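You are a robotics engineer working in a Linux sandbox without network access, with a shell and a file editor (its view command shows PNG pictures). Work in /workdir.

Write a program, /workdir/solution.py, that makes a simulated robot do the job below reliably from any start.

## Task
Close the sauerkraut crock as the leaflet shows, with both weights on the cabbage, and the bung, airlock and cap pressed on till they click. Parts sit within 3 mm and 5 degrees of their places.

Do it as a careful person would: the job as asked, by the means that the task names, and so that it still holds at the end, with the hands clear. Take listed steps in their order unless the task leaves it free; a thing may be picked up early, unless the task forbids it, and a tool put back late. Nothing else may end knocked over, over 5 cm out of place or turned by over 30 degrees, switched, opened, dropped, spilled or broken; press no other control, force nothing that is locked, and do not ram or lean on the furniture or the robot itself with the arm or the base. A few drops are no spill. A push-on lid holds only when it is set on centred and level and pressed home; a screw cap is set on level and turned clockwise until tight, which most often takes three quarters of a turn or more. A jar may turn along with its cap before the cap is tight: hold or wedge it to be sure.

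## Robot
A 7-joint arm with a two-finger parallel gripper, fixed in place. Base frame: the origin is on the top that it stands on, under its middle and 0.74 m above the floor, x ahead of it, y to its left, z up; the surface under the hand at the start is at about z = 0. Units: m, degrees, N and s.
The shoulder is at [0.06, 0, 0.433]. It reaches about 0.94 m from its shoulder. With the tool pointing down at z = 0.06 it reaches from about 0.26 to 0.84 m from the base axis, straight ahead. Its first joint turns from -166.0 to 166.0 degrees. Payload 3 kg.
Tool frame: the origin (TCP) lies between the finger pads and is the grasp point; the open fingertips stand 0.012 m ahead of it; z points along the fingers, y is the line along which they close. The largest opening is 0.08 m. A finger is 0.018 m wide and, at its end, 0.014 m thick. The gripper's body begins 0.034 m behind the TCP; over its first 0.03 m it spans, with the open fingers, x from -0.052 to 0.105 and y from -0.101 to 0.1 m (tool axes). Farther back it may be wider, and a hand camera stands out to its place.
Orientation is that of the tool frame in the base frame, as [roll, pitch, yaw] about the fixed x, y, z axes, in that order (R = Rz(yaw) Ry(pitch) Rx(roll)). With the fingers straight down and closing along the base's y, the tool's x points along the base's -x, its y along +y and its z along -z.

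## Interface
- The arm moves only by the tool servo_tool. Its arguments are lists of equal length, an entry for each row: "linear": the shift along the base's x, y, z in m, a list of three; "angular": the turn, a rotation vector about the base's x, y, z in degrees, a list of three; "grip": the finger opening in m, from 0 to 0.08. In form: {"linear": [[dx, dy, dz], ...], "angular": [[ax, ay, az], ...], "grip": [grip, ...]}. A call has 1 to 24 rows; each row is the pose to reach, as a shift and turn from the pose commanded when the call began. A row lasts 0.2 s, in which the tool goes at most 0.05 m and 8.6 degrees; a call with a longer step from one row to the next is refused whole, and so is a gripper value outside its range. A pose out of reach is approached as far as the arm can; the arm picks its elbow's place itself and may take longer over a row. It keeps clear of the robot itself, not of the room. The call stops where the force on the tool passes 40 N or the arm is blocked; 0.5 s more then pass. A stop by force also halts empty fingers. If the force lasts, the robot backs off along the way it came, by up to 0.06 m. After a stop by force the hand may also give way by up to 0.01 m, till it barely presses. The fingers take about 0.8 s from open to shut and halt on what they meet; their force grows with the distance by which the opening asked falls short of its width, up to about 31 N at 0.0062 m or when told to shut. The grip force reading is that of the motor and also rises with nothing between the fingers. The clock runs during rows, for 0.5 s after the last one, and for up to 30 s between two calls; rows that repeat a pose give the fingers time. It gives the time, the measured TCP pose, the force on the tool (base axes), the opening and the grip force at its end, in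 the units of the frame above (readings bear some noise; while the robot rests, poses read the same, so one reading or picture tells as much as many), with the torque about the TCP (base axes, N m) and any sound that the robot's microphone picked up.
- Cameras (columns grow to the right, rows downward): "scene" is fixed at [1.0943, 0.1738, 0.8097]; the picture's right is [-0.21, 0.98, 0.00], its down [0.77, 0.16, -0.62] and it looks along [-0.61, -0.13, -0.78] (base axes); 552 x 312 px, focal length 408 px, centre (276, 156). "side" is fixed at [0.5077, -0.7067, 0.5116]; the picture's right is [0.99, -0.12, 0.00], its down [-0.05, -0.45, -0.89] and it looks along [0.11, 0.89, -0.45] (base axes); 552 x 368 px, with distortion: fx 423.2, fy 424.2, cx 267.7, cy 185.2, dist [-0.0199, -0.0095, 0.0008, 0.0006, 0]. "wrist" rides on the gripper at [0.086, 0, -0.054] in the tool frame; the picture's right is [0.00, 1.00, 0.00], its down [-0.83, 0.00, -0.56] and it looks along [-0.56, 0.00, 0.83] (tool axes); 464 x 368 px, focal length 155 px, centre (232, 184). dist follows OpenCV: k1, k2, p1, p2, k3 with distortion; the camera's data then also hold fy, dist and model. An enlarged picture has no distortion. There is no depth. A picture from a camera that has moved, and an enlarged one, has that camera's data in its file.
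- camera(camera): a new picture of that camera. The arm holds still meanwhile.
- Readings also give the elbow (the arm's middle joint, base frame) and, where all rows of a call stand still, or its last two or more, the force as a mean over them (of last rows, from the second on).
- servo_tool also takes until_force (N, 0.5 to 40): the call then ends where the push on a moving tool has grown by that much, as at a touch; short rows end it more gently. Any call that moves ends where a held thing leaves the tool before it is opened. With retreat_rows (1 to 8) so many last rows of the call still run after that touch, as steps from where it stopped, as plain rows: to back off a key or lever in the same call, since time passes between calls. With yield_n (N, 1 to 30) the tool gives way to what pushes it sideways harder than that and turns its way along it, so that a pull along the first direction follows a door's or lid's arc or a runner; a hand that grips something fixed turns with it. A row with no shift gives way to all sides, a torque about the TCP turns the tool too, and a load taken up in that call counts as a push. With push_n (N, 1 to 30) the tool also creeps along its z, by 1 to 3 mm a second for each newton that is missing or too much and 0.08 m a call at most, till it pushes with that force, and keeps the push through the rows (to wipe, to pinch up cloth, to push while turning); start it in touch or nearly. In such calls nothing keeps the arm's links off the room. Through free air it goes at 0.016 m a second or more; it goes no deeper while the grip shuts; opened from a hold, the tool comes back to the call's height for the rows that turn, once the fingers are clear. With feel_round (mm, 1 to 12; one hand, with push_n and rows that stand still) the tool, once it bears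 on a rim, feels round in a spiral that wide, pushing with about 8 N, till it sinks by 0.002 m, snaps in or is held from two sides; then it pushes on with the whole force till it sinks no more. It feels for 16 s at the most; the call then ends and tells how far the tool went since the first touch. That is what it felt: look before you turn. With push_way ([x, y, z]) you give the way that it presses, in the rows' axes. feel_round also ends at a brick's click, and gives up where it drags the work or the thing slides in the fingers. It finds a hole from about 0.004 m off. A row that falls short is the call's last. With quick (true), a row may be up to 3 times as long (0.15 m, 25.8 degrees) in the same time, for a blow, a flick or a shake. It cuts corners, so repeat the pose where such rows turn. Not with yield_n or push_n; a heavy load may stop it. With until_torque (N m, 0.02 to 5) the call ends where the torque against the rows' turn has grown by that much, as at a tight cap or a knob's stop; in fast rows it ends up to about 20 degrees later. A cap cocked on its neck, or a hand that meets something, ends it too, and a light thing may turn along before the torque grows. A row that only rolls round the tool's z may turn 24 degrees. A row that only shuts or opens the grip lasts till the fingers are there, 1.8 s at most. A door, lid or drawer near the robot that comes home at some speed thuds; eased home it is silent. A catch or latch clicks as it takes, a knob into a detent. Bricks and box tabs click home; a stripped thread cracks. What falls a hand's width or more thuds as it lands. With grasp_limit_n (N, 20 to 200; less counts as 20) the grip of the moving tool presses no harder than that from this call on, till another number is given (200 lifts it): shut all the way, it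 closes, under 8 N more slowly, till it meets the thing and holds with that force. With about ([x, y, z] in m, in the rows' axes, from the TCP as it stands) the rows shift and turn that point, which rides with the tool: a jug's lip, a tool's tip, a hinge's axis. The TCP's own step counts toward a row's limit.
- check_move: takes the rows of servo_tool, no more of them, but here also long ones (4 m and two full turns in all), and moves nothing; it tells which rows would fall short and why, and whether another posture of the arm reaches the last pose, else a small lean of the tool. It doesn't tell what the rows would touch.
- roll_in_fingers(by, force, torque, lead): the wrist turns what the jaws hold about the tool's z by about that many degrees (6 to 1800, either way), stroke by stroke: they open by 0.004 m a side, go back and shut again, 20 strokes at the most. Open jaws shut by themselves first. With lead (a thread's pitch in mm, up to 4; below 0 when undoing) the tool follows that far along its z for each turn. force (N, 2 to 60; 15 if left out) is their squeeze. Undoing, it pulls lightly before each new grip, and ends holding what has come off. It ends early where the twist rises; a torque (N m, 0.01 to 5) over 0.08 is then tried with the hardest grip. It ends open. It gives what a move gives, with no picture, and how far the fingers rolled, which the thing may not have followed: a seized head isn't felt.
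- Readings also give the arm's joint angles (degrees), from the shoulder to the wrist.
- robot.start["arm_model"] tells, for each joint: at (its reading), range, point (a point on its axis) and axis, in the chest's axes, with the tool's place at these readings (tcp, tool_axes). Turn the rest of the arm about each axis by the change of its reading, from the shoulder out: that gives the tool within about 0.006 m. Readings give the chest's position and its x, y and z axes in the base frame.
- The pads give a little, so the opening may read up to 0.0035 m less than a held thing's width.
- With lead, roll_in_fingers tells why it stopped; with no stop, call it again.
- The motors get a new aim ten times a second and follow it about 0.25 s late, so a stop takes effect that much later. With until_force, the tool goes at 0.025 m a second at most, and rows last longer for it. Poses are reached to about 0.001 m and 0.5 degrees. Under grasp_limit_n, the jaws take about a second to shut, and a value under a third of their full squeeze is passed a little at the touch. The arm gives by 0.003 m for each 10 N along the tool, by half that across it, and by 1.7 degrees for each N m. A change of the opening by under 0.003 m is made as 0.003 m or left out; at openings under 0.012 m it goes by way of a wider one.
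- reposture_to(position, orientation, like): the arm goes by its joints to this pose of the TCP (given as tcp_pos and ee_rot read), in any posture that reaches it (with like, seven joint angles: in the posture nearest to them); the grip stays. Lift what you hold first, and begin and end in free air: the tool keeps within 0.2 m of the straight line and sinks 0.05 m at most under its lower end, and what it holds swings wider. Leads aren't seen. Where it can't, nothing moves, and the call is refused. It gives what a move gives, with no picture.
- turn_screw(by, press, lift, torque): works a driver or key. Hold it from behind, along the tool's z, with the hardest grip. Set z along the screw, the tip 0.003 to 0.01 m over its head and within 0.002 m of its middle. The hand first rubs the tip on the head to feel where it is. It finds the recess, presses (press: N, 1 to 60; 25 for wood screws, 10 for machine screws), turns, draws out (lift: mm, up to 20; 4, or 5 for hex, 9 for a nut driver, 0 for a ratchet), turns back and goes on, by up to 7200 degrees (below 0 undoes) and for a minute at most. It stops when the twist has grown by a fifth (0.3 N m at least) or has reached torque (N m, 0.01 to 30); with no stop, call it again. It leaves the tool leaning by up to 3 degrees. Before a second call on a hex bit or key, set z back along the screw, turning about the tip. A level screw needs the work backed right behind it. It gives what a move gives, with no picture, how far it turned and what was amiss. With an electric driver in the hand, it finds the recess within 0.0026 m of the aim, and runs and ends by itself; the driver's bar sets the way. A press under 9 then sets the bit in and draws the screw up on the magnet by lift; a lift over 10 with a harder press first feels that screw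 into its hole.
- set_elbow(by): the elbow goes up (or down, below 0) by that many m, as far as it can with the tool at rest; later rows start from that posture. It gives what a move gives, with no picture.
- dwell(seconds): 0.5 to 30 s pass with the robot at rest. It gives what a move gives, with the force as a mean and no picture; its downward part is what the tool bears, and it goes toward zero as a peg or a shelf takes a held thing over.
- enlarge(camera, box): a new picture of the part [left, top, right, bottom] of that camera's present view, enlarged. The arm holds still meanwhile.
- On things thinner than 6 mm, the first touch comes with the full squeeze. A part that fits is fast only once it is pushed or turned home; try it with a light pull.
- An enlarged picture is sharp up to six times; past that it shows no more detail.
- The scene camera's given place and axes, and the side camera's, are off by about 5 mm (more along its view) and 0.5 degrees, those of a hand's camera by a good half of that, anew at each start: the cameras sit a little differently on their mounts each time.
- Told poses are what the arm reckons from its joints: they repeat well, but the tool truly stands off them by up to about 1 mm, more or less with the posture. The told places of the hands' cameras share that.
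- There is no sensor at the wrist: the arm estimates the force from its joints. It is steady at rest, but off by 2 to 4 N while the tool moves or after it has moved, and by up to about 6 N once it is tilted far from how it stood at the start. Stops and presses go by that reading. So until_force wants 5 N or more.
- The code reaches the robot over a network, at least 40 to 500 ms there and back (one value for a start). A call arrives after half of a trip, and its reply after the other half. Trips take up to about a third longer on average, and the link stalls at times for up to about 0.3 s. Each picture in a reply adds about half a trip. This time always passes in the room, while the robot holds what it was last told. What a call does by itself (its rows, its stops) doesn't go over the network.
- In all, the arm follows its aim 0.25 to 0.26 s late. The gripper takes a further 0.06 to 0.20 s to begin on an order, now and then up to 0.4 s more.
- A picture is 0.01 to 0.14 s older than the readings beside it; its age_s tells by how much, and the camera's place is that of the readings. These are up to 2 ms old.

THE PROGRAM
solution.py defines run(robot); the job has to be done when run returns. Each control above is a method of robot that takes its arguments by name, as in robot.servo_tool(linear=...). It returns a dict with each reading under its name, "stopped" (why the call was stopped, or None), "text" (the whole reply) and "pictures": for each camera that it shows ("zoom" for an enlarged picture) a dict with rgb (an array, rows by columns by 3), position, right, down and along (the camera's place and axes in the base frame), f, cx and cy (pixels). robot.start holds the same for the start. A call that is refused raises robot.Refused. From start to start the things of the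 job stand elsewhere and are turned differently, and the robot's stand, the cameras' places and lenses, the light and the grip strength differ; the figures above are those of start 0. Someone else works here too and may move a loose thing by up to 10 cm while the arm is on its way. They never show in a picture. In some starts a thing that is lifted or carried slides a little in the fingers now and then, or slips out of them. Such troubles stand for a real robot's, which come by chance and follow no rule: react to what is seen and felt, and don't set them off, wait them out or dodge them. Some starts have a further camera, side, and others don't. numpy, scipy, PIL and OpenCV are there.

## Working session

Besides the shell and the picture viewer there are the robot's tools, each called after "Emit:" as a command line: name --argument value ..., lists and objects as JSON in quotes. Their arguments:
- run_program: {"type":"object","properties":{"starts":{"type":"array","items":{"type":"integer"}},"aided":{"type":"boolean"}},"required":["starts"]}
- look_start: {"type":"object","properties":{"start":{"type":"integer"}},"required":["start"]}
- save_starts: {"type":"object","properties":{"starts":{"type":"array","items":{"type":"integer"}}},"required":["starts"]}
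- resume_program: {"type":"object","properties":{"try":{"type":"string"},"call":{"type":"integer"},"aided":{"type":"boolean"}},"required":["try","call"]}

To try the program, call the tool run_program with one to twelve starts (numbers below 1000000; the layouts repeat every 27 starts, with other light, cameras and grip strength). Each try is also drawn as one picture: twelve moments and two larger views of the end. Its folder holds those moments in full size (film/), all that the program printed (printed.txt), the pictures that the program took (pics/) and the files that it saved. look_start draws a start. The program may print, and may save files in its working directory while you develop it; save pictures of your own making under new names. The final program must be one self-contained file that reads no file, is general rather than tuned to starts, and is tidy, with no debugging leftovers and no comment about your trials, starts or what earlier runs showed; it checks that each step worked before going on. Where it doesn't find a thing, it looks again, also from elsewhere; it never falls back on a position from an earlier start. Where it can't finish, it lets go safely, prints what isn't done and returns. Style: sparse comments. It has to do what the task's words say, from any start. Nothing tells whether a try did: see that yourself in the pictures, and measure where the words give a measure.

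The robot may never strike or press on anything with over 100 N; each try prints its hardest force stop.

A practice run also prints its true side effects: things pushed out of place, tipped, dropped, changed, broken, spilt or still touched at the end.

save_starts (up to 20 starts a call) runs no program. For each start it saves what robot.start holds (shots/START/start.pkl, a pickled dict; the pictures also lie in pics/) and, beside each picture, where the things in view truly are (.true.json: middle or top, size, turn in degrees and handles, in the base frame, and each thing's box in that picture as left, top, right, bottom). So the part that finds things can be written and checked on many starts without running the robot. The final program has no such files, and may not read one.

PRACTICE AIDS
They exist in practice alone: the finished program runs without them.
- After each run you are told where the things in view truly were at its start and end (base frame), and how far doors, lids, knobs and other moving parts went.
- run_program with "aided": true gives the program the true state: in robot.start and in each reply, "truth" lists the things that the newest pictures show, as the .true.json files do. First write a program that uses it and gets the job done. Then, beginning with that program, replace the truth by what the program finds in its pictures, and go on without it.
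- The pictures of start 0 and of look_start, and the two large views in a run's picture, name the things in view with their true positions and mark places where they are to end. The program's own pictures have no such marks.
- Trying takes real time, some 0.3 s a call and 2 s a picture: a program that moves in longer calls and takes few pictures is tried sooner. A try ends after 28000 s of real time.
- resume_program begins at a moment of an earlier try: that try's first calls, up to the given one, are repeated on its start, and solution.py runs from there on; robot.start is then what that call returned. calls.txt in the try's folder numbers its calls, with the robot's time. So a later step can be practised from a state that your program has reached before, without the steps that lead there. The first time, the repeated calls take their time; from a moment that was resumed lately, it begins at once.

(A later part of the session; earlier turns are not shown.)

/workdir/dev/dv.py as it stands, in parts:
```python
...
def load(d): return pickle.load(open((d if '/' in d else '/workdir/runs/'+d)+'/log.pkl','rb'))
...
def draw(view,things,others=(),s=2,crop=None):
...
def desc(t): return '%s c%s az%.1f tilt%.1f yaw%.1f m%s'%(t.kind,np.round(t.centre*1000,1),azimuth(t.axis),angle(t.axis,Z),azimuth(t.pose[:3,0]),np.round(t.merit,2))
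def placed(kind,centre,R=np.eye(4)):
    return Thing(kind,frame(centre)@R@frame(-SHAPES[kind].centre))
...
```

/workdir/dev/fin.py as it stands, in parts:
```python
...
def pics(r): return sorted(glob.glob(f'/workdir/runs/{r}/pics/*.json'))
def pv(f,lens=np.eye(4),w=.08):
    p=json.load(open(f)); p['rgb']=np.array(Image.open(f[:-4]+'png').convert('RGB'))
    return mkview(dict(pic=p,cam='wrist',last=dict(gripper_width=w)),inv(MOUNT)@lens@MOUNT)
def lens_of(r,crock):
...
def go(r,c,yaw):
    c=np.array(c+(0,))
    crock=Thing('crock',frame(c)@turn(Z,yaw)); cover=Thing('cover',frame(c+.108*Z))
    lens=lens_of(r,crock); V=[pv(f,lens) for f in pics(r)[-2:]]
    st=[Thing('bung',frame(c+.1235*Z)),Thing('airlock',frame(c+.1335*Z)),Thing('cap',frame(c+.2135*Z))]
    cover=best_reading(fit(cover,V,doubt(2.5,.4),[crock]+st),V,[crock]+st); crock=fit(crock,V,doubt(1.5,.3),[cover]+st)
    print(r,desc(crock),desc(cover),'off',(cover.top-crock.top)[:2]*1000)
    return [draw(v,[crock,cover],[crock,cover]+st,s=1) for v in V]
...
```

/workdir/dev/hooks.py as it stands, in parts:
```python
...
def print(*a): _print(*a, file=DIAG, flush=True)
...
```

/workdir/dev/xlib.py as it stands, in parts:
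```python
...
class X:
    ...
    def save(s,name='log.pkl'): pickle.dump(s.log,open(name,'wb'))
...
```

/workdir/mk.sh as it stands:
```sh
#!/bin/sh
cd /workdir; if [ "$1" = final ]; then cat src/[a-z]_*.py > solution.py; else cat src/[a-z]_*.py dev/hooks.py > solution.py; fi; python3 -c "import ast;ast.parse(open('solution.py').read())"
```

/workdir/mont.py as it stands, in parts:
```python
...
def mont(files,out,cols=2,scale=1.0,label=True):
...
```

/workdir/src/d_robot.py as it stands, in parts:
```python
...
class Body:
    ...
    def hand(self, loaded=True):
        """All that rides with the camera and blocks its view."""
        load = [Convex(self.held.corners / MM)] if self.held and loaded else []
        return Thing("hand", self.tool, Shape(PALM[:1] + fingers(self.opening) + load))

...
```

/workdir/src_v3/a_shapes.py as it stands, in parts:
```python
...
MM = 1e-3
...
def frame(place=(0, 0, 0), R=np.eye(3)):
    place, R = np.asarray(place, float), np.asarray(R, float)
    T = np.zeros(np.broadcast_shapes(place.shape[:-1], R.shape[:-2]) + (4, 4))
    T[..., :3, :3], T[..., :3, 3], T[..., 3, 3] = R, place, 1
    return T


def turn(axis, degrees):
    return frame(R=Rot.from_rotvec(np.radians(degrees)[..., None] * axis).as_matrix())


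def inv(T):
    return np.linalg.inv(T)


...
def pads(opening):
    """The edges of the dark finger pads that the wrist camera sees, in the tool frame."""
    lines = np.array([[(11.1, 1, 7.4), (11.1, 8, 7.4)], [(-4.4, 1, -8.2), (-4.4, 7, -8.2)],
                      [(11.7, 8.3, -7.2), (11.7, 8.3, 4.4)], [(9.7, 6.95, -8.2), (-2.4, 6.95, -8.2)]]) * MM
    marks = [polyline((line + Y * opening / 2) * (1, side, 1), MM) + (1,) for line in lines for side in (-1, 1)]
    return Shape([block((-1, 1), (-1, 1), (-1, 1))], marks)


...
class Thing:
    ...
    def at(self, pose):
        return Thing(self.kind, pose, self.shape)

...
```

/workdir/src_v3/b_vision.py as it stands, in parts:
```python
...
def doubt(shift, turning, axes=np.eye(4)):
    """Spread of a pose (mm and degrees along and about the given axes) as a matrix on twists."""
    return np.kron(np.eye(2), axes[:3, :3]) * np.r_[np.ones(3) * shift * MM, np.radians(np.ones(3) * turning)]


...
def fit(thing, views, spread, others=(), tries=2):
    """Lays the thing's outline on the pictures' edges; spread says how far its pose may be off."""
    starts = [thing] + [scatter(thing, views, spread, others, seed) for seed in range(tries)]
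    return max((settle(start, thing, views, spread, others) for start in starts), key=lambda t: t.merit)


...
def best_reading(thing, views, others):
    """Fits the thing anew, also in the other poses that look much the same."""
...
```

Emit:
run_program --starts '[196197,918603,511118,193143,644969,155487,951537,376351,97766,132341]'

```text
start 196197: the program ran to its end; ended at 891 s after 504 calls; force stops 0; side effects: none; picture: runs/027_start196197/film.png
truly, at the start (base frame, m): sauerkraut crock middle [0.298, 0.457, 0.058], turned 91.0 degrees; half moon weight middle [0.415, 0.192, 0.024], turned -76.0 degrees; half moon weight middle [0.36, 0.296, 0.024], turned 90.0 degrees; wooden crock cover middle [0.212, 0.25, 0.025], turned 90.0 degrees; airlock bell middle [0.301, 0.56, 0.011], turned -4.0 degrees; rubber bung middle [0.399, 0.59, 0.015], turned -122.0 degrees; clear airlock middle [0.295, 0.674, 0.027], turned -27.0 degrees; airlock dust cap middle [0.357, 0.688, 0.014], turned -25.0 degrees; crock leaflet middle [-0.002, 0.49, 0.133], turned 92.0 degrees
truly, at the end (base frame, m): sauerkraut crock middle [0.298, 0.457, 0.058], turned 91.0 degrees; half moon weight middle [0.298, 0.425, 0.088], turned -90.0 degrees; half moon weight middle [0.297, 0.488, 0.088], turned 90.0 degrees; wooden crock cover middle [0.297, 0.457, 0.125], turned 31.0 degrees; airlock bell middle [0.297, 0.458, 0.193], turned 54.0 degrees; rubber bung middle [0.297, 0.457, 0.137], turned 73.0 degrees; clear airlock middle [0.297, 0.457, 0.177], turned 82.0 degrees; airlock dust cap middle [0.297, 0.457, 0.219], turned -25.0 degrees
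Trying again: stopped in row 5: the held thing left the tool; the commanded pose is now the measured one.
The crock is closed.

start 918603: the program ran to its end; ended at 666 s after 408 calls; force stops 0; side effects: none; picture: runs/027_start918603/film.png
truly, at the start (base frame, m): sauerkraut crock middle [0.377, 0.4, 0.058], turned -18.0 degrees; half moon weight middle [0.188, 0.675, 0.024], turned 76.0 degrees; half moon weight middle [0.24, 0.554, 0.024], turned -90.0 degrees; wooden crock cover middle [0.388, 0.6, 0.025], turned -90.0 degrees; airlock bell middle [0.347, 0.294, 0.011], turned -2.0 degrees; rubber bung middle [0.235, 0.262, 0.022], turned -19.0 degrees; clear airlock middle [0.434, 0.178, 0.019], turned -3.0 degrees; airlock dust cap middle [0.267, 0.128, 0.014], turned -41.0 degrees; crock lid board middle [0.32, 0.6, 0.004], turned -90.0 degrees; crock leaflet middle [0.613, 0.434, 0.133], turned -93.0 degrees; airlock board middle [0.3, 0.192, 0.014], turned -91.0 degrees
truly, at the end (base frame, m): sauerkraut crock middle [0.377, 0.4, 0.058], turned -18.0 degrees; half moon weight middle [0.407, 0.39, 0.088], turned -19.0 degrees; half moon weight middle [0.347, 0.411, 0.088], turned 162.0 degrees; wooden crock cover middle [0.376, 0.399, 0.125], turned -108.0 degrees; airlock bell middle [0.376, 0.399, 0.193], turned 65.0 degrees; rubber bung middle [0.376, 0.399, 0.137], turned -8.0 degrees; clear airlock middle [0.376, 0.399, 0.177], turned -106.0 degrees; airlock dust cap middle [0.376, 0.399, 0.219], turned 73.0 degrees
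The crock is closed.

start 511118: the program ran to its end; ended at 717 s after 394 calls; force stops 0; side effects: none; picture: runs/027_start511118/film.png
truly, at the start (base frame, m): sauerkraut crock middle [0.367, 0.454, 0.058], turned 13.0 degrees; half moon weight middle [0.409, 0.133, 0.02], turned -155.0 degrees; half moon weight middle [0.41, 0.296, 0.024], turned 90.0 degrees; wooden crock cover middle [0.262, 0.25, 0.025], turned 90.0 degrees; airlock bell middle [0.31, 0.62, 0.029], turned 90.0 degrees; rubber bung middle [0.371, 0.6, 0.022], turned -88.0 degrees; clear airlock middle [0.294, 0.659, 0.027], turned 21.0 degrees; airlock dust cap middle [0.385, 0.72, 0.014], turned 166.0 degrees; crock lid board middle [0.33, 0.25, 0.004], turned 90.0 degrees; crock leaflet middle [0.041, 0.471, 0.133], turned 93.0 degrees
truly, at the end (base frame, m): sauerkraut crock middle [0.367, 0.455, 0.058], turned 13.0 degrees; half moon weight middle [0.399, 0.463, 0.088], turned 13.0 degrees; half moon weight middle [0.336, 0.447, 0.088], turned -167.0 degrees; wooden crock cover middle [0.367, 0.455, 0.125], turned 73.0 degrees; airlock bell middle [0.368, 0.455, 0.193], turned 102.0 degrees; rubber bung middle [0.367, 0.455, 0.137], turned -89.0 degrees; clear airlock middle [0.367, 0.455, 0.177], turned 14.0 degrees; airlock dust cap middle [0.367, 0.455, 0.219], turned 149.0 degrees
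Trying again: the bell was not caught.
The crock is closed.

start 193143: the program ran to its end; ended at 644 s after 365 calls; force stops 0; side effects: none; picture: runs/027_start193143/film.png
truly, at the start (base frame, m): sauerkraut crock middle [0.569, 0.079, 0.058], turned -61.0 degrees; half moon weight middle [0.42, -0.205, 0.022], turned 24.0 degrees; half moon weight middle [0.499, -0.08, 0.024], turned 45.0 degrees; wooden crock cover middle [0.362, -0.008, 0.025], turned 45.0 degrees; airlock bell middle [0.681, 0.214, 0.029], turned -12.0 degrees; rubber bung middle [0.718, 0.154, 0.022], turned -170.0 degrees; clear airlock middle [0.766, 0.423, 0.019], turned 55.0 degrees; airlock dust cap middle [0.793, 0.221, 0.012], turned 86.0 degrees; crock leaflet middle [0.354, 0.306, 0.133], turned 44.0 degrees
truly, at the end (base frame, m): sauerkraut crock middle [0.569, 0.079, 0.058], turned -61.0 degrees; half moon weight middle [0.584, 0.051, 0.088], turned -61.0 degrees; half moon weight middle [0.554, 0.108, 0.088], turned 119.0 degrees; wooden crock cover middle [0.568, 0.079, 0.125], turned -16.0 degrees; airlock bell middle [0.568, 0.079, 0.193], turned -24.0 degrees; rubber bung middle [0.568, 0.079, 0.137], turned -169.0 degrees; clear airlock middle [0.568, 0.079, 0.177], turned 14.0 degrees; airlock dust cap middle [0.568, 0.079, 0.219], turned 101.0 degrees
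The crock is closed.

start 644969: the program ran to its end; ended at 745 s after 420 calls; force stops 0; side effects: none; picture: runs/027_start644969/film.png
truly, at the start (base frame, m): sauerkraut crock middle [0.299, 0.461, 0.058], turned 13.0 degrees; half moon weight middle [0.383, 0.157, 0.022], turned 104.0 degrees; half moon weight middle [0.36, 0.296, 0.024], turned 90.0 degrees; wooden crock cover middle [0.212, 0.25, 0.025], turned 90.0 degrees; airlock bell middle [0.421, 0.639, 0.021], turned -38.0 degrees; rubber bung middle [0.19, 0.605, 0.014], turned -87.0 degrees; clear airlock middle [0.26, 0.69, 0.054], turned 90.0 degrees; airlock dust cap middle [0.335, 0.707, 0.014], turned -72.0 degrees; crock leaflet middle [-0.012, 0.46, 0.133], turned 96.0 degrees; airlock board middle [0.3, 0.655, 0.014], turned 90.0 degrees
truly, at the end (base frame, m): sauerkraut crock middle [0.299, 0.461, 0.058], turned 13.0 degrees; half moon weight middle [0.33, 0.469, 0.088], turned 13.0 degrees; half moon weight middle [0.266, 0.453, 0.088], turned -167.0 degrees; wooden crock cover middle [0.297, 0.46, 0.125], turned 178.0 degrees; airlock bell middle [0.297, 0.46, 0.193], turned -41.0 degrees; rubber bung middle [0.297, 0.46, 0.137], turned -89.0 degrees; clear airlock middle [0.297, 0.46, 0.177], turned 72.0 degrees; airlock dust cap middle [0.297, 0.46, 0.219], turned -1.0 degrees
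Trying again: the cover is not seen where it was.
The crock is closed.

start 155487: the program ran to its end; ended at 640 s after 392 calls; force stops 0; side effects: none; picture: runs/027_start155487/film.png
truly, at the start (base frame, m): sauerkraut crock middle [0.508, 0.155, 0.058], turned -44.0 degrees; half moon weight middle [0.351, -0.145, 0.021], turned 159.0 degrees; half moon weight middle [0.433, -0.032, 0.024], turned 31.0 degrees; wooden crock cover middle [0.291, 0.062, 0.025], turned 45.0 degrees; airlock bell middle [0.498, 0.285, 0.011], turned 57.0 degrees; rubber bung middle [0.648, 0.197, 0.022], turned -66.0 degrees; clear airlock middle [0.66, 0.315, 0.027], turned -17.0 degrees; airlock dust cap middle [0.708, 0.226, 0.011], turned 145.0 degrees; crock lid board middle [0.339, 0.014, 0.004], turned 45.0 degrees
truly, at the end (base frame, m): sauerkraut crock middle [0.508, 0.155, 0.058], turned -44.0 degrees; half moon weight middle [0.531, 0.132, 0.088], turned -44.0 degrees; half moon weight middle [0.485, 0.176, 0.088], turned 137.0 degrees; wooden crock cover middle [0.508, 0.155, 0.125], turned -44.0 degrees; airlock bell middle [0.507, 0.155, 0.193], turned -164.0 degrees; rubber bung middle [0.508, 0.155, 0.137], turned -45.0 degrees; clear airlock middle [0.508, 0.155, 0.177], turned 45.0 degrees; airlock dust cap middle [0.508, 0.155, 0.219], turned 145.0 degrees
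The crock is closed.

start 951537: the program ran to its end; ended at 1205 s after 583 calls; force stops 0; side effects: none; picture: runs/027_start951537/film.png
truly, at the start (base frame, m): sauerkraut crock middle [0.485, 0.073, 0.058], turned -34.0 degrees; half moon weight middle [0.363, -0.146, 0.024], turned -135.0 degrees; half moon weight middle [0.429, -0.08, 0.024], turned 45.0 degrees; wooden crock cover middle [0.291, -0.008, 0.025], turned 45.0 degrees; airlock bell middle [0.543, 0.277, 0.011], turned 35.0 degrees; rubber bung middle [0.643, 0.163, 0.022], turned 45.0 degrees; clear airlock middle [0.536, 0.149, 0.019], turned -129.0 degrees; airlock dust cap middle [0.679, 0.233, 0.014], turned 172.0 degrees; crock leaflet middle [0.286, 0.289, 0.133], turned 49.0 degrees; airlock board middle [0.64, 0.216, 0.014], turned 45.0 degrees
truly, at the end (base frame, m): sauerkraut crock middle [0.485, 0.073, 0.058], turned -34.0 degrees; half moon weight middle [0.511, 0.055, 0.088], turned -34.0 degrees; half moon weight middle [0.459, 0.091, 0.088], turned 146.0 degrees; wooden crock cover middle [0.485, 0.073, 0.125], turned -35.0 degrees; airlock bell middle [0.485, 0.073, 0.193], turned -26.0 degrees; rubber bung middle [0.485, 0.073, 0.137], turned 40.0 degrees; clear airlock middle [0.485, 0.073, 0.177], turned -124.0 degrees; airlock dust cap middle [0.485, 0.073, 0.219], turned 169.0 degrees
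Trying again: the hand would not fit over the airlock's place.
Trying again: the airlock cannot be set down as it is held.
Trying again: the airlock stopped 15 mm short of its place.
The crock is closed.

start 376351: the program ran to its end; ended at 860 s after 460 calls; force stops 0; side effects: none; picture: runs/027_start376351/film.png
truly, at the start (base frame, m): sauerkraut crock middle [0.296, 0.405, 0.058], turned 9.0 degrees; half moon weight middle [0.454, 0.137, 0.024], turned 90.0 degrees; half moon weight middle [0.41, 0.246, 0.024], turned 90.0 degrees; wooden crock cover middle [0.262, 0.2, 0.025], turned 90.0 degrees; airlock bell middle [0.405, 0.705, 0.011], turned 170.0 degrees; rubber bung middle [0.318, 0.509, 0.014], turned 154.0 degrees; clear airlock middle [0.322, 0.734, 0.019], turned 78.0 degrees; airlock dust cap middle [0.421, 0.615, 0.012], turned 65.0 degrees; crock leaflet middle [0.046, 0.435, 0.133], turned 89.0 degrees; airlock board middle [0.334, 0.607, 0.014], turned 86.0 degrees; crock lid board middle [0.33, 0.2, 0.004], turned 90.0 degrees
truly, at the end (base frame, m): sauerkraut crock middle [0.296, 0.406, 0.058], turned 9.0 degrees; half moon weight middle [0.329, 0.41, 0.088], turned 9.0 degrees; half moon weight middle [0.265, 0.401, 0.088], turned -172.0 degrees; wooden crock cover middle [0.297, 0.406, 0.125], turned 23.0 degrees; airlock bell middle [0.297, 0.406, 0.193], turned 49.0 degrees; rubber bung middle [0.297, 0.406, 0.137], turned 67.0 degrees; clear airlock middle [0.297, 0.406, 0.177], turned -94.0 degrees; airlock dust cap middle [0.297, 0.406, 0.219], turned -47.0 degrees
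Trying again: the cap stopped 5 mm short of its place.
The crock is closed.

start 97766: the program ran to its end; ended at 736 s after 389 calls; force stops 0; side effects: none; picture: runs/027_start97766/film.png
truly, at the start (base frame, m): sauerkraut crock middle [0.284, 0.462, 0.058], turned 27.0 degrees; half moon weight middle [0.417, 0.146, 0.022], turned 18.0 degrees; half moon weight middle [0.41, 0.296, 0.024], turned 90.0 degrees; wooden crock cover middle [0.262, 0.25, 0.025], turned 90.0 degrees; airlock bell middle [0.277, 0.635, 0.029], turned -59.0 degrees; rubber bung middle [0.45, 0.577, 0.014], turned 61.0 degrees; clear airlock middle [0.31, 0.69, 0.054], turned 90.0 degrees; airlock dust cap middle [0.425, 0.711, 0.012], turned -27.0 degrees; crock lid board middle [0.33, 0.25, 0.004], turned 90.0 degrees
truly, at the end (base frame, m): sauerkraut crock middle [0.284, 0.462, 0.058], turned 27.0 degrees; half moon weight middle [0.313, 0.478, 0.088], turned 27.0 degrees; half moon weight middle [0.256, 0.447, 0.088], turned -152.0 degrees; wooden crock cover middle [0.285, 0.462, 0.125], turned 132.0 degrees; airlock bell middle [0.285, 0.462, 0.193], turned -62.0 degrees; rubber bung middle [0.285, 0.462, 0.137], turned -18.0 degrees; clear airlock middle [0.285, 0.462, 0.177], turned 87.0 degrees; airlock dust cap middle [0.285, 0.462, 0.219], turned -164.0 degrees
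The crock is closed.

start 132341: the program ran to its end; ended at 765 s after 396 calls; force stops 0; side effects: none; picture: runs/027_start132341/film.png
truly, at the start (base frame, m): sauerkraut crock middle [0.332, 0.453, 0.058], turned 97.0 degrees; half moon weight middle [0.449, 0.162, 0.024], turned -107.0 degrees; half moon weight middle [0.427, 0.294, 0.024], turned 102.0 degrees; wooden crock cover middle [0.262, 0.25, 0.025], turned 90.0 degrees; airlock bell middle [0.31, 0.62, 0.029], turned 90.0 degrees; rubber bung middle [0.367, 0.65, 0.022], turned 68.0 degrees; clear airlock middle [0.327, 0.72, 0.027], turned -113.0 degrees; airlock dust cap middle [0.399, 0.709, 0.014], turned 7.0 degrees; crock leaflet middle [0.049, 0.457, 0.133], turned 85.0 degrees
truly, at the end (base frame, m): sauerkraut crock middle [0.332, 0.453, 0.058], turned 97.0 degrees; half moon weight middle [0.336, 0.42, 0.088], turned -83.0 degrees; half moon weight middle [0.329, 0.484, 0.088], turned 94.0 degrees; wooden crock cover middle [0.333, 0.453, 0.125], turned 82.0 degrees; airlock bell middle [0.333, 0.453, 0.193], turned 104.0 degrees; rubber bung middle [0.333, 0.453, 0.137], turned 60.0 degrees; clear airlock middle [0.333, 0.453, 0.177], turned 71.0 degrees; airlock dust cap middle [0.333, 0.453, 0.219], turned 14.0 degrees
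Trying again: the weight does not sit in the fingers as expected.
The crock is closed.
```

```bash
cd /workdir/dev; export OMP_NUM_THREADS=1; python3 -c "
from fin import *
go('027_start644969',(.299,.461),13)
"; cd ..; python3 - <<'EOF'
import glob
from PIL import Image
fs=sorted(glob.glob('runs/027_*/film.png'))
W=Image.new('RGB',(5*320,2*230))
for i,f in enumerate(fs):
    im=Image.open(f).convert('RGB'); w,h=im.size
    W.paste(im.crop((0,600,640,1000)).resize((320,200),Image.LANCZOS),(i%5*320,i//5*230))
W.save('pics/m.png'); print([f.split('start')[1].split('/')[0] for f in fs])
EOF
python3 - <<'EOF'
import glob,json,os
out=[]
for f in sorted(glob.glob('/workdir/runs/027_start196197/pics/*.json')):
    p=json.load(open(f)); out.append('%s:%s'%(os.path.basename(f)[:3],','.join('%d'%(x*100) for x in p['position'])))
print(' '.join(out[15:]))
EOF
```

```text
027_start644969 crock c[297.7 460.7  57.4] az-120.9 tilt0.0 yaw13.0 m0.52 cover c[296.9 460.1 122. ] az-5.4 tilt1.8 yaw0.0 m0.71 off [-0.27 -0.62]
['132341', '155487', '193143', '196197', '376351', '511118', '644969', '918603', '951537', '97766']
034:29,45,35 036:32,30,28 039:41,19,24 043:54,14,18 047:38,11,14 054:39,11,14 059:25,35,22 060:25,35,22 075:29,45,35 078:21,31,28 082:29,42,30 084:25,36,29 088:29,45,35 091:21,31,29 094:35,29,24 097:48,24,18 101:33,20,14 108:33,20,14 112:27,39,22 113:27,39,22 126:29,45,35 130:21,31,29 133:29,48,30 135:25,41,29 139:21,24,26 142:32,34,20 147:21,33,14 153:23,33,14 160:36,49,22 161:36,49,22 163:37,49,22 173:29,45,36 176:32,30,30 181:39,58,16 184:33,56,14 190:53,58,7 196:51,58,8 203:29,45,29 204:29,45,29 206:29,46,29 216:29,45,29 219:24,36,26 222:25,38,24 240:29,45,30 243:24,36,26 249:29,67,20 253:23,56,16 257:23,59,9 263:23,59,9 269:31,50,32 270:31,50,32 272:30,46,32 283:29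,45,40 286:23,34,35 290:25,38,31 308:29,45,40 311:23,35,35 316:30,55,16 320:32,68,9 333:37,53,16 338:35,67,16 344:37,53,15 350:37,53,15 355:36,20,14 357:36,20,13 367:36,24,17 370:35,14,13 373:36,13,12 384:27,24,36 386:19,27,42 388:37,24,31 390:38,35,16 394:36,22,16 400:29,45,40 402:27,33,35 406:38,35,17 410:36,21,16 417:39,39,14 423:37,39,14 428:32,28,13 437:36,28,17 439:30,30,15 443:27,29,14 449:29,29,13 455:47,45,36 456:47,45,36 458:36,45,36 471:24,43,35 473:30,39,35 477:35,68,17 479:41,59,13 482:37,60,13 488:37,60,13 493:31,37,31 494:31,37,31 503:29,45,38 506:31,35,34 509:31,37,31 525:29,45,38 528:31,35,34 531:29,45,36 534:32,30,30 538:20,29,18 548:29,45,36 552:27,31,30
```

View /workdir/pics/m.png

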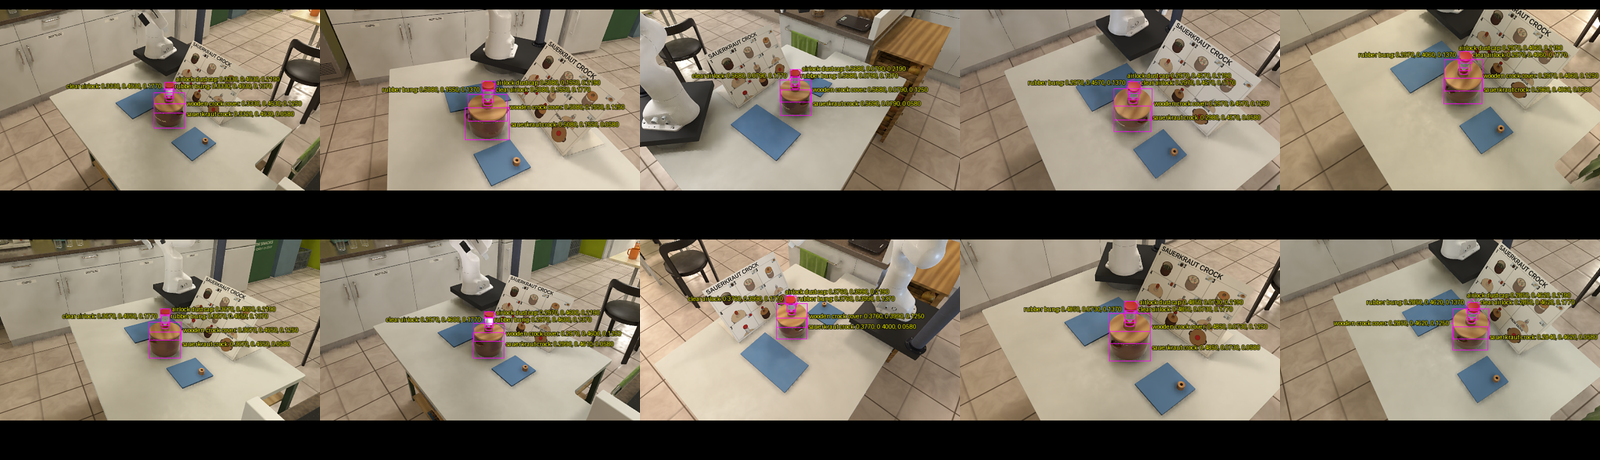

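```bash
cd /workdir/dev; export OMP_NUM_THREADS=1; tail -16 ../runs/027_start644969/calls.txt | tr '\n' ';'; python3 - <<'EOF'
from fin import *
r='027_start644969'
ims=go(r,(.299,.461),13)
crock=Thing('crock',frame((.299,.461,0))@turn(Z,13)); L=lens_of(r,crock); print(L[:3,3]*1000,Rot.from_matrix(L[:3,:3]).as_rotvec(degrees=True))
f=[f for f in pics(r) if not os.path.basename(f).startswith('000')][0]
ims.append(pv(f).rgb)
for n in (373,388,394): ims.append(pv(glob.glob(f'/workdir/runs/027_start196197/pics/{n}_*.json')[0]).rgb)
mont(ims,'/workdir/pics/m.png',3)
print(' '.join('%s:%s'%(os.path.basename(f)[:3],','.join('%d'%(x*100) for x in json.load(open(f))['position'])) for f in pics(r)[30:]))
EOF
```

```text
405 711.7 s servo_tool;406 713.1 s servo_tool;407 715.4 s reposture_to;408 715.6 s enlarge;409 717.9 s reposture_to;410 719.3 s reposture_to;411 719.5 s enlarge;412 725.6 s reposture_to;413 727.1 s reposture_to;414 727.2 s enlarge;415 729.4 s reposture_to;416 730.9 s reposture_to;417 732.5 s reposture_to;418 732.6 s enlarge;419 743.4 s reposture_to;420 745.0 s reposture_to;027_start644969 crock c[297.7 460.7  57.4] az-120.9 tilt0.0 yaw13.0 m0.52 cover c[296.9 460.1 122. ] az-5.4 tilt1.8 yaw0.0 m0.71 off [-0.27 -0.62]
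[ 2.1   2.76 -8.11] [0.04 0.29 0.  ]
100:38,5,12 107:38,6,12 112:23,47,21 114:23,47,21 125:29,46,34 128:17,36,28 131:32,46,30 133:25,46,28 137:21,24,25 140:32,34,20 145:12,27,14 152:15,27,13 158:27,39,22 159:27,39,22 161:27,37,22 172:29,46,35 176:22,33,30 180:18,60,16 184:17,53,14 187:18,60,31 191:18,60,16 195:20,53,14 198:18,60,16 201:20,53,14 203:29,62,32 205:18,60,16 209:17,53,14 212:18,60,16 215:21,47,15 217:30,65,35 220:18,60,16 223:17,54,14 226:18,60,16 229:21,47,15 232:13,45,32 236:18,59,16 240:8,59,12 246:18,60,15 252:21,60,16 257:32,55,16 261:19,27,41 265:36,52,16 266:36,52,16 277:29,46,29 280:24,37,25 283:25,38,24 302:29,46,29 305:24,37,26 310:26,68,27 313:14,64,23 316:31,62,18 322:31,63,18 326:33,38,29 327:33,38,29 337:29,46,40 340:31,34,35 343:31,37,31 359:29,46,40 362:31,34,35 366:42,63,19 368:47,54,15 371:48,57,14 378:48,57,14 383:35,39,33 384:35,39,33 393:35,44,35 395:32,51,35 400:33,70,17 402:41,63,13 406:34,70,15 412:31,72,17 416:31,47,36 417:31,47,36 420:27,44,36 429:29,46,37 431:21,39,33 434:23,40,31 453:29,46,38 456:19,42,34 459:29,46,35 463:15,41,30
```

View /workdir/pics/m.png

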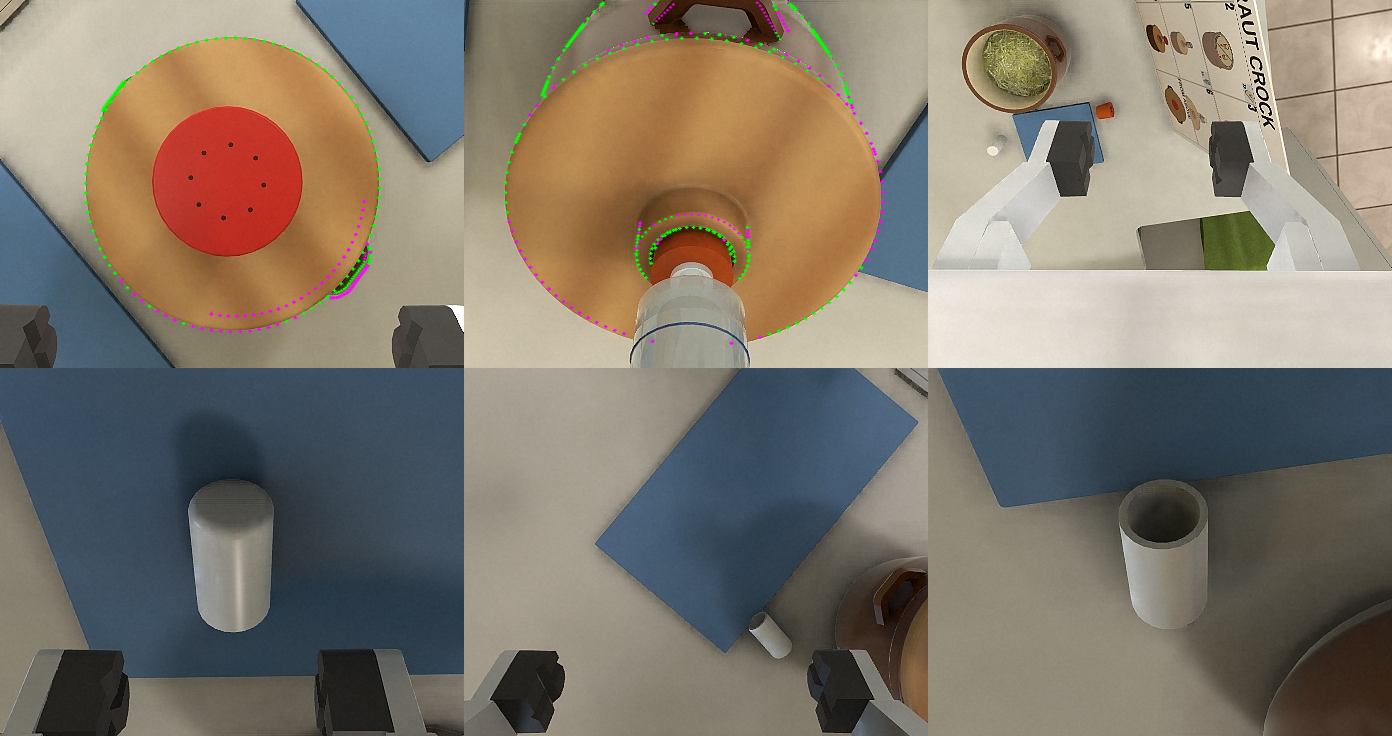

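```bash
cd /workdir/dev; export OMP_NUM_THREADS=1; cat > cal.py <<'EOF'
from fin import *
def first(r): return [f for f in pics(r) if not os.path.basename(f).startswith('000')][0]
def cal(r,sig=3,step=3,vals=(-1,1),w=.04):
    v=pv(first(r),w=w); tool=v.hand.pose; v.hand=None
    g=Thing('pads',tool,pads(w))
    S=[fit(g.at(tool@frame(np.array(by)*step*MM)),[v],doubt(sig,.01)) for by in itertools.product(vals,repeat=3)]
    s=max(S,key=lambda t:t.merit)
    return s,v,-(inv(tool)@s.pose)[:3,3]*1000
if __name__=='__main__':
  ims=[]
  for r in sorted(os.path.basename(d) for d in glob.glob('/workdir/runs/02[47]_*')):
    s,v,l=cal(r); s2,_,l2=cal(r,8,6)
    print(r,l,'m%.2f'%s.merit,'| wide',l2,'m%.2f'%s2.merit)
    if '644969' in r or '951537' in r: ims+=[draw(v,[s],s=4,crop=600)]
  mont(ims,'/workdir/pics/m.png',2)
EOF
python3 cal.py
```

```text
024_start193714 [-0.02  1.97  0.49] m0.93 | wide [-0.03  1.98  0.48] m0.93
024_start390082 [ 1.41 -0.2  -3.26] m0.93 | wide [ 1.38 -0.2  -3.25] m0.93
024_start539680 [-2.04 -0.03  4.41] m0.92 | wide [-2.16 -0.03  4.44] m0.91
024_start59181 [-1.77  2.53 -0.92] m0.93 | wide [-1.84  2.53 -0.93] m0.93
024_start624213 [ 2.27  0.71 -2.32] m0.94 | wide [ 2.24  0.7  -2.31] m0.94
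024_start643852 [-4.02 -1.59  5.22] m0.92 | wide [-4.06 -1.59  5.24] m0.92
024_start645706 [ 2.03 -2.12 -2.27] m0.93 | wide [ 2.09 -2.12 -2.3 ] m0.93
024_start693217 [ 0.82 -1.58 -5.26] m0.91 | wide [ 0.8  -1.58 -5.25] m0.91
024_start731792 [0.98 1.3  0.2 ] m0.93 | wide [0.94 1.3  0.22] m0.93
024_start78923 [-3.08 -0.38  5.03] m0.92 | wide [-3.05 -0.38  5.02] m0.92
027_start132341 [-1.87  0.22  0.56] m0.91 | wide [-1.85  0.21  0.54] m0.92
027_start155487 [-1.19  1.99 -1.86] m0.92 | wide [-1.13  1.99 -1.87] m0.93
027_start193143 [ 3.25 -2.1   0.27] m0.92 | wide [ 3.29 -2.11  0.24] m0.92
027_start196197 [-1.4   4.76  4.85] m0.93 | wide [-1.45  4.77  4.87] m0.92
027_start376351 [-2.1   1.29  0.89] m0.93 | wide [-2.19  1.28  0.9 ] m0.93
027_start511118 [ 0.82 -2.64 -2.56] m0.92 | wide [ 0.77 -2.65 -2.54] m0.92
027_start644969 [ 2.15  2.75 -8.1 ] m0.93 | wide [ 2.2   2.75 -8.15] m0.93
027_start918603 [ 1.13 -1.11 -1.71] m0.93 | wide [ 1.1  -1.11 -1.7 ] m0.93
027_start951537 [-2.51  0.52  3.14] m0.92 | wide [-2.62  0.52  3.16] m0.92
027_start97766 [-1.4   1.54  5.36] m0.89 | wide [-1.54  1.53  5.41] m0.89
```

View /workdir/pics/m.png

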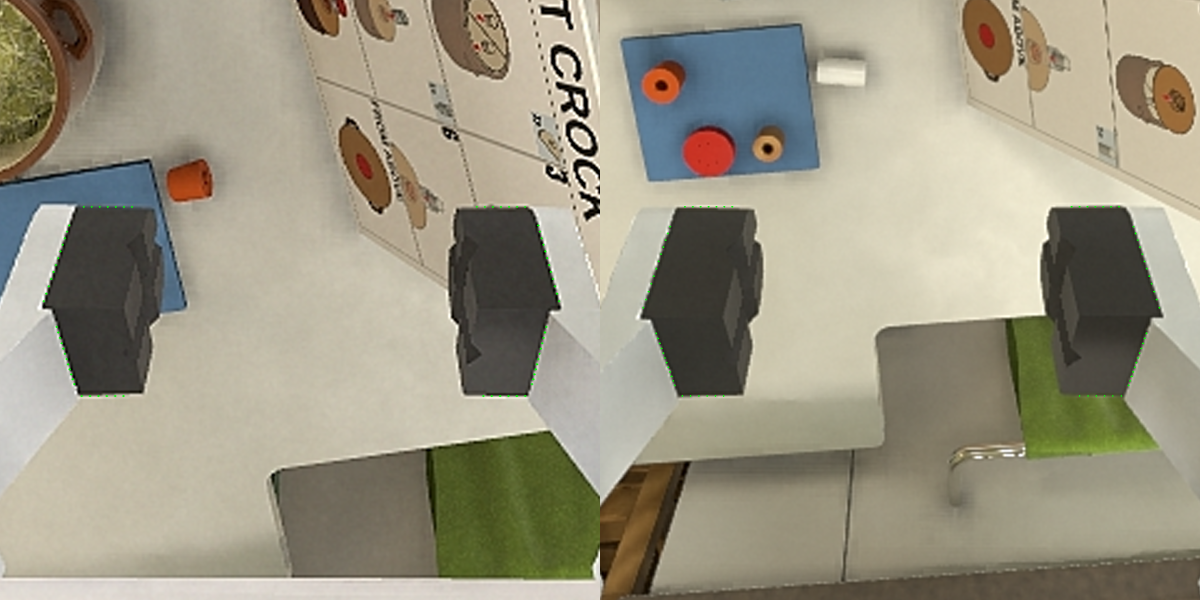

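```bash
cd /workdir/dev; export OMP_NUM_THREADS=1; python3 - <<'EOF'
from fin import *
r='027_start644969'
crock=Thing('crock',frame((.299,.461,0))@turn(Z,13)); L=lens_of(r,crock)
def V(n,lens=L): return pv(glob.glob(f'/workdir/runs/{r}/pics/{n}_*.json')[0],lens)
ims=[]
for a,b in ((180,184),(191,195),(212,215),(236,240)):
    vs=[V(a),V(b)]
    c=max((fit(placed('bung',(.19,.605,.014),turn(Z,-87+s)@turn(Y,90)),vs[:1],doubt(3.5,5),tries=3) for s in (90,-90)),key=lambda t:t.merit)
    t=best_reading(c,vs,[])
    s1=fit(t,vs[1:],doubt(3.5,5),tries=3)
    print(a,b,desc(c),'|',desc(t),'|',desc(s1))
    ims+=[draw(v,[t],s=2,crop=330) for v in vs]
mont(ims,'/workdir/pics/m.png',4)
EOF
```

```text
180 184 bung c[189.6 604.9  12.8] az-173.5 tilt86.3 yaw-175.3 m0.94 | bung c[189.6 604.9  12.6] az-173.4 tilt86.2 yaw-175.2 m0.9 | bung c[189.6 605.   12.4] az-173.4 tilt86.1 yaw-175.2 m0.84
191 195 bung c[189.9 604.7  12.7] az-173.6 tilt86.7 yaw-175.3 m0.94 | bung c[189.6 604.8  12.6] az-173.6 tilt86.6 yaw-175.3 m0.92 | bung c[189.3 605.   12.5] az-173.4 tilt86.0 yaw-175.0 m0.93
212 215 bung c[189.5 604.6  12.7] az-173.5 tilt86.7 yaw-175.3 m0.94 | bung c[189.5 604.8  12.9] az-173.5 tilt86.6 yaw-175.2 m0.92 | bung c[189.4 605.3  12.5] az-173.4 tilt85.9 yaw-174.9 m0.93
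236 240 bung c[189.7 605.   13. ] az-173.6 tilt87.2 yaw-175.3 m0.94 | bung c[189.8 604.8  12.9] az-173.4 tilt86.9 yaw-175.2 m0.87 | bung c[190.  604.6  12.5] az-173.4 tilt85.8 yaw-174.7 m0.86
```

View /workdir/pics/m.png

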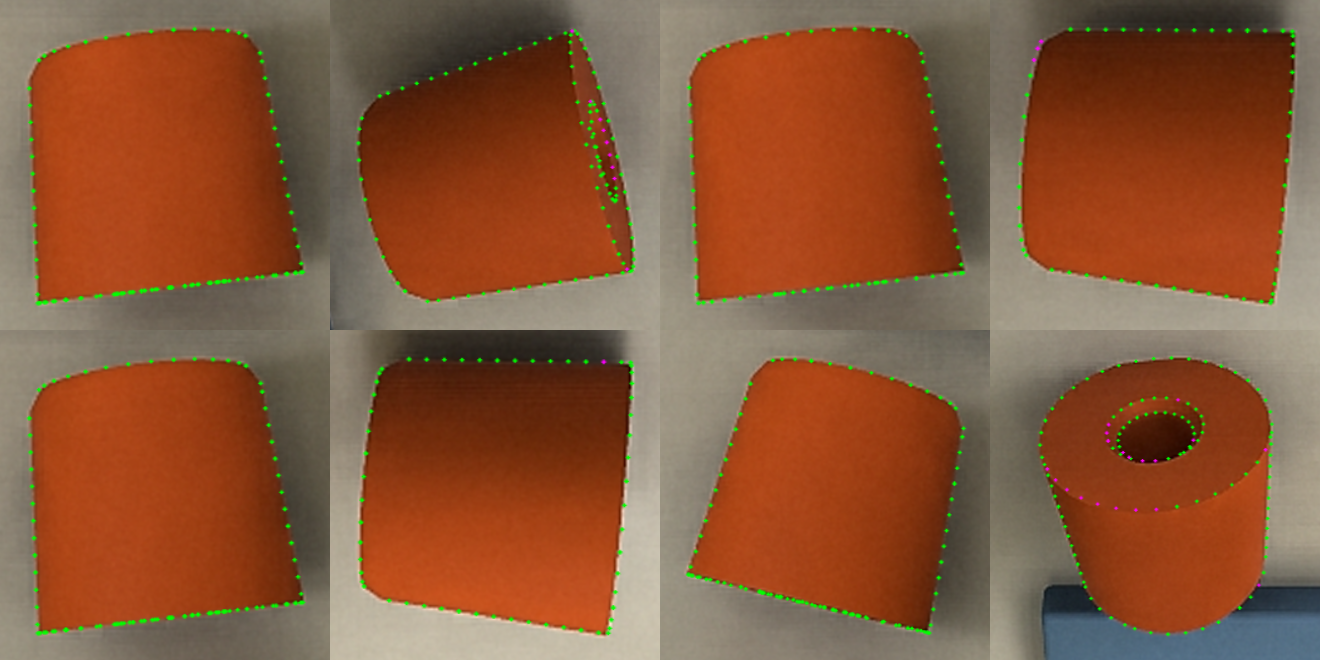

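```bash
cd /workdir; rm -rf src_v4; cp -r src src_v4; cp solution.py final_v4.py; ./mk.sh
```

```text
(no output)
```

Emit:
run_program --starts '[644969,951537]' --aided true

```text
start 644969: the program ran to its end; ended at 661 s after 382 calls; force stops 0; side effects: none; picture: runs/028_start644969/film.png
truly, at the start (base frame, m): sauerkraut crock middle [0.299, 0.461, 0.058], turned 13.0 degrees; half moon weight middle [0.383, 0.157, 0.022], turned 104.0 degrees; half moon weight middle [0.36, 0.296, 0.024], turned 90.0 degrees; wooden crock cover middle [0.212, 0.25, 0.025], turned 90.0 degrees; airlock bell middle [0.421, 0.639, 0.021], turned -38.0 degrees; rubber bung middle [0.19, 0.605, 0.014], turned -87.0 degrees; clear airlock middle [0.26, 0.69, 0.054], turned 90.0 degrees; airlock dust cap middle [0.335, 0.707, 0.014], turned -72.0 degrees; crock leaflet middle [-0.012, 0.46, 0.133], turned 96.0 degrees; airlock board middle [0.3, 0.655, 0.014], turned 90.0 degrees
truly, at the end (base frame, m): sauerkraut crock middle [0.299, 0.461, 0.058], turned 13.0 degrees; half moon weight middle [0.267, 0.454, 0.088], turned -168.0 degrees; half moon weight middle [0.329, 0.468, 0.088], turned 13.0 degrees; wooden crock cover middle [0.297, 0.46, 0.125], turned 13.0 degrees; airlock bell middle [0.296, 0.46, 0.193], turned -41.0 degrees; rubber bung middle [0.297, 0.46, 0.137], turned -63.0 degrees; clear airlock middle [0.297, 0.46, 0.177], turned 73.0 degrees; airlock dust cap middle [0.297, 0.46, 0.219], turned -15.0 degrees

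start 951537: the program ran to its end; ended at 912 s after 463 calls; force stops 0; side effects: none; picture: runs/028_start951537/film.png
truly, at the start (base frame, m): sauerkraut crock middle [0.485, 0.073, 0.058], turned -34.0 degrees; half moon weight middle [0.363, -0.146, 0.024], turned -135.0 degrees; half moon weight middle [0.429, -0.08, 0.024], turned 45.0 degrees; wooden crock cover middle [0.291, -0.008, 0.025], turned 45.0 degrees; airlock bell middle [0.543, 0.277, 0.011], turned 35.0 degrees; rubber bung middle [0.643, 0.163, 0.022], turned 45.0 degrees; clear airlock middle [0.536, 0.149, 0.019], turned -129.0 degrees; airlock dust cap middle [0.679, 0.233, 0.014], turned 172.0 degrees; crock leaflet middle [0.286, 0.289, 0.133], turned 49.0 degrees; airlock board middle [0.64, 0.216, 0.014], turned 45.0 degrees
truly, at the end (base frame, m): sauerkraut crock middle [0.485, 0.073, 0.058], turned -34.0 degrees; half moon weight middle [0.511, 0.055, 0.088], turned -35.0 degrees; half moon weight middle [0.458, 0.092, 0.088], turned 146.0 degrees; wooden crock cover middle [0.486, 0.073, 0.125], turned -34.0 degrees; airlock bell middle [0.486, 0.074, 0.193], turned 109.0 degrees; rubber bung middle [0.486, 0.073, 0.137], turned 42.0 degrees; clear airlock middle [0.486, 0.073, 0.177], turned -153.0 degrees; airlock dust cap middle [0.486, 0.073, 0.219], turned 170.0 degrees
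```

```bash
cd /workdir; ./mk.sh final; d=$(ls -d runs/*_start644969 | tail -1); echo $d; grep -v "slide dev\|vantage\|bear_down" $d/diag.txt | cut -c1-150 | awk 'NR<=16 || /bung|Trying|cover/' | head -60
```

```text
runs/028_start644969
  #5 p1 calibrate: [ 2.2  2.8 -8.1] [0s]
  #18 p9 calibrate_tilt: [-1.1 32.6  0. ] [1s]
#23 p11 find ('airlock',)
  #29 p14 inspect: True airlock c[259.8 689.9  52.7] az-0 tilt0.1 m0.67 err[-0.2 -0.1 -1.3] tilt0 [2s]
  #29 p14 find: airlock c[259.8 689.9  52.7] az-0 tilt0.1 m0.67 err[-0.2 -0.1 -1.3] tilt0 [7s]
  #29 p14 survey: 
    crock c[297.7 459.6  55.2] az13 tilt0.1 m0.75 err[-1.3 -1.4 -2.8] tilt0
    leaflet c[-10.4 461.3 132.3] az95 tilt0.0 m0.72 err[ 1.6  1.3 -0.7] tilt0
    large board c[278.7 247.7   3.3] az90 tilt0.0 m0.80 err[-1.3 -2.3 -0.7] tilt0
    small board c[301.2 654.    3.7] az90 tilt0.0 m0.73 err[  1.2  -1.  -10.3] tilt0
    cover c[210.4 248.3  21.3] az0 tilt0.6 m0.89 err[-1.6 -1.7 -3.7] tilt0
    weight c[358.9 293.9  21.2] az90 tilt0.4 m0.89 err[-1.1 -2.1 -2.8] tilt0
    weight c[383.1 153.   15.4] az104 tilt7.3 m0.82 err[ 0.1 -4.  -6.6] tilt9
    cap c[335.7 705.7  12.4] az0 tilt0.6 m0.87 err[ 0.7 -1.3 -1.6] tilt0
    bung c[190.1 605.4  15.9] az-81 tilt89.1 m0.80 err[0.1 0.4 1.9] tilt86
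    bell c[420.6 637.5  21.2] az-0 tilt0.5 m0.84 err[-0.4 -1.5  0.2] tilt0
  #125 p40 inspect: True cover c[211.2 248.8  21.7] az-0 tilt0.1 m0.86 err[-0.8 -1.2 -3.3] tilt0 [8s]
  #125 p40 choose_grip: cover lean 0 roll 0 beta 0 s 32 off 0 open 58 room 5.0 (state 2) [1s]
  #156 p47 inspect: True cover c[298.  460.2 122.5] az-77 tilt0.5 m0.71 err[-0.  -0.8 -2.5] tilt0 [8s]
  #163 p49 inspect: False bung c[190.1 605.4  15.9] az-81 tilt89.1 m0.80 err[0.1 0.4 1.9] tilt86 [2s]
#163 p49 find ('bung', array([0.2, 0.6, 0. ]))
  #174 p52 inspect: True bung c[189.8 604.9  12.8] az-174 tilt86.3 m0.90 err[-0.2 -0.1 -1.2] tilt86 [2s]
  #174 p52 find: bung c[189.8 604.9  12.8] az-174 tilt86.3 m0.90 err[-0.2 -0.1 -1.2] tilt86 [4s]
  #174 p52 choose_grip: bung lean 31 roll -0 beta -55 s 30 off 4 open 44 room 4.3 (state 3) [12s]
  #207 p59 inspect: True bung c[297.  459.6 137.6] az-107 tilt0.0 m0.85 err[-1.  -0.4 -0.4] tilt0 [2s]
     correct cover True [-0.9 -0.1 -0.1] m0.59
     correct bung True [ 0.3  0.2 -0.4] m0.86
  #232 p62 inspect: True bung c[297.  459.7 136.5] az-107 tilt0.0 m0.85 err[-0.  -0.3 -0.5] tilt0 [2s]
     correct cover True [ 0.   0.2 -0.1] m0.60
     correct bung False [0. 0. 0.] m0.42
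     correct bung False [0. 0. 0.] m0.42
  #380 p95 inspect: True cover c[296.6 460.4 121.9] az-77 tilt1.0 m0.80 err[-0.4  0.4 -3.1] tilt0 [7s]
  #380 p95 centre: cover offset 0.9 drags 0 [1s]
```

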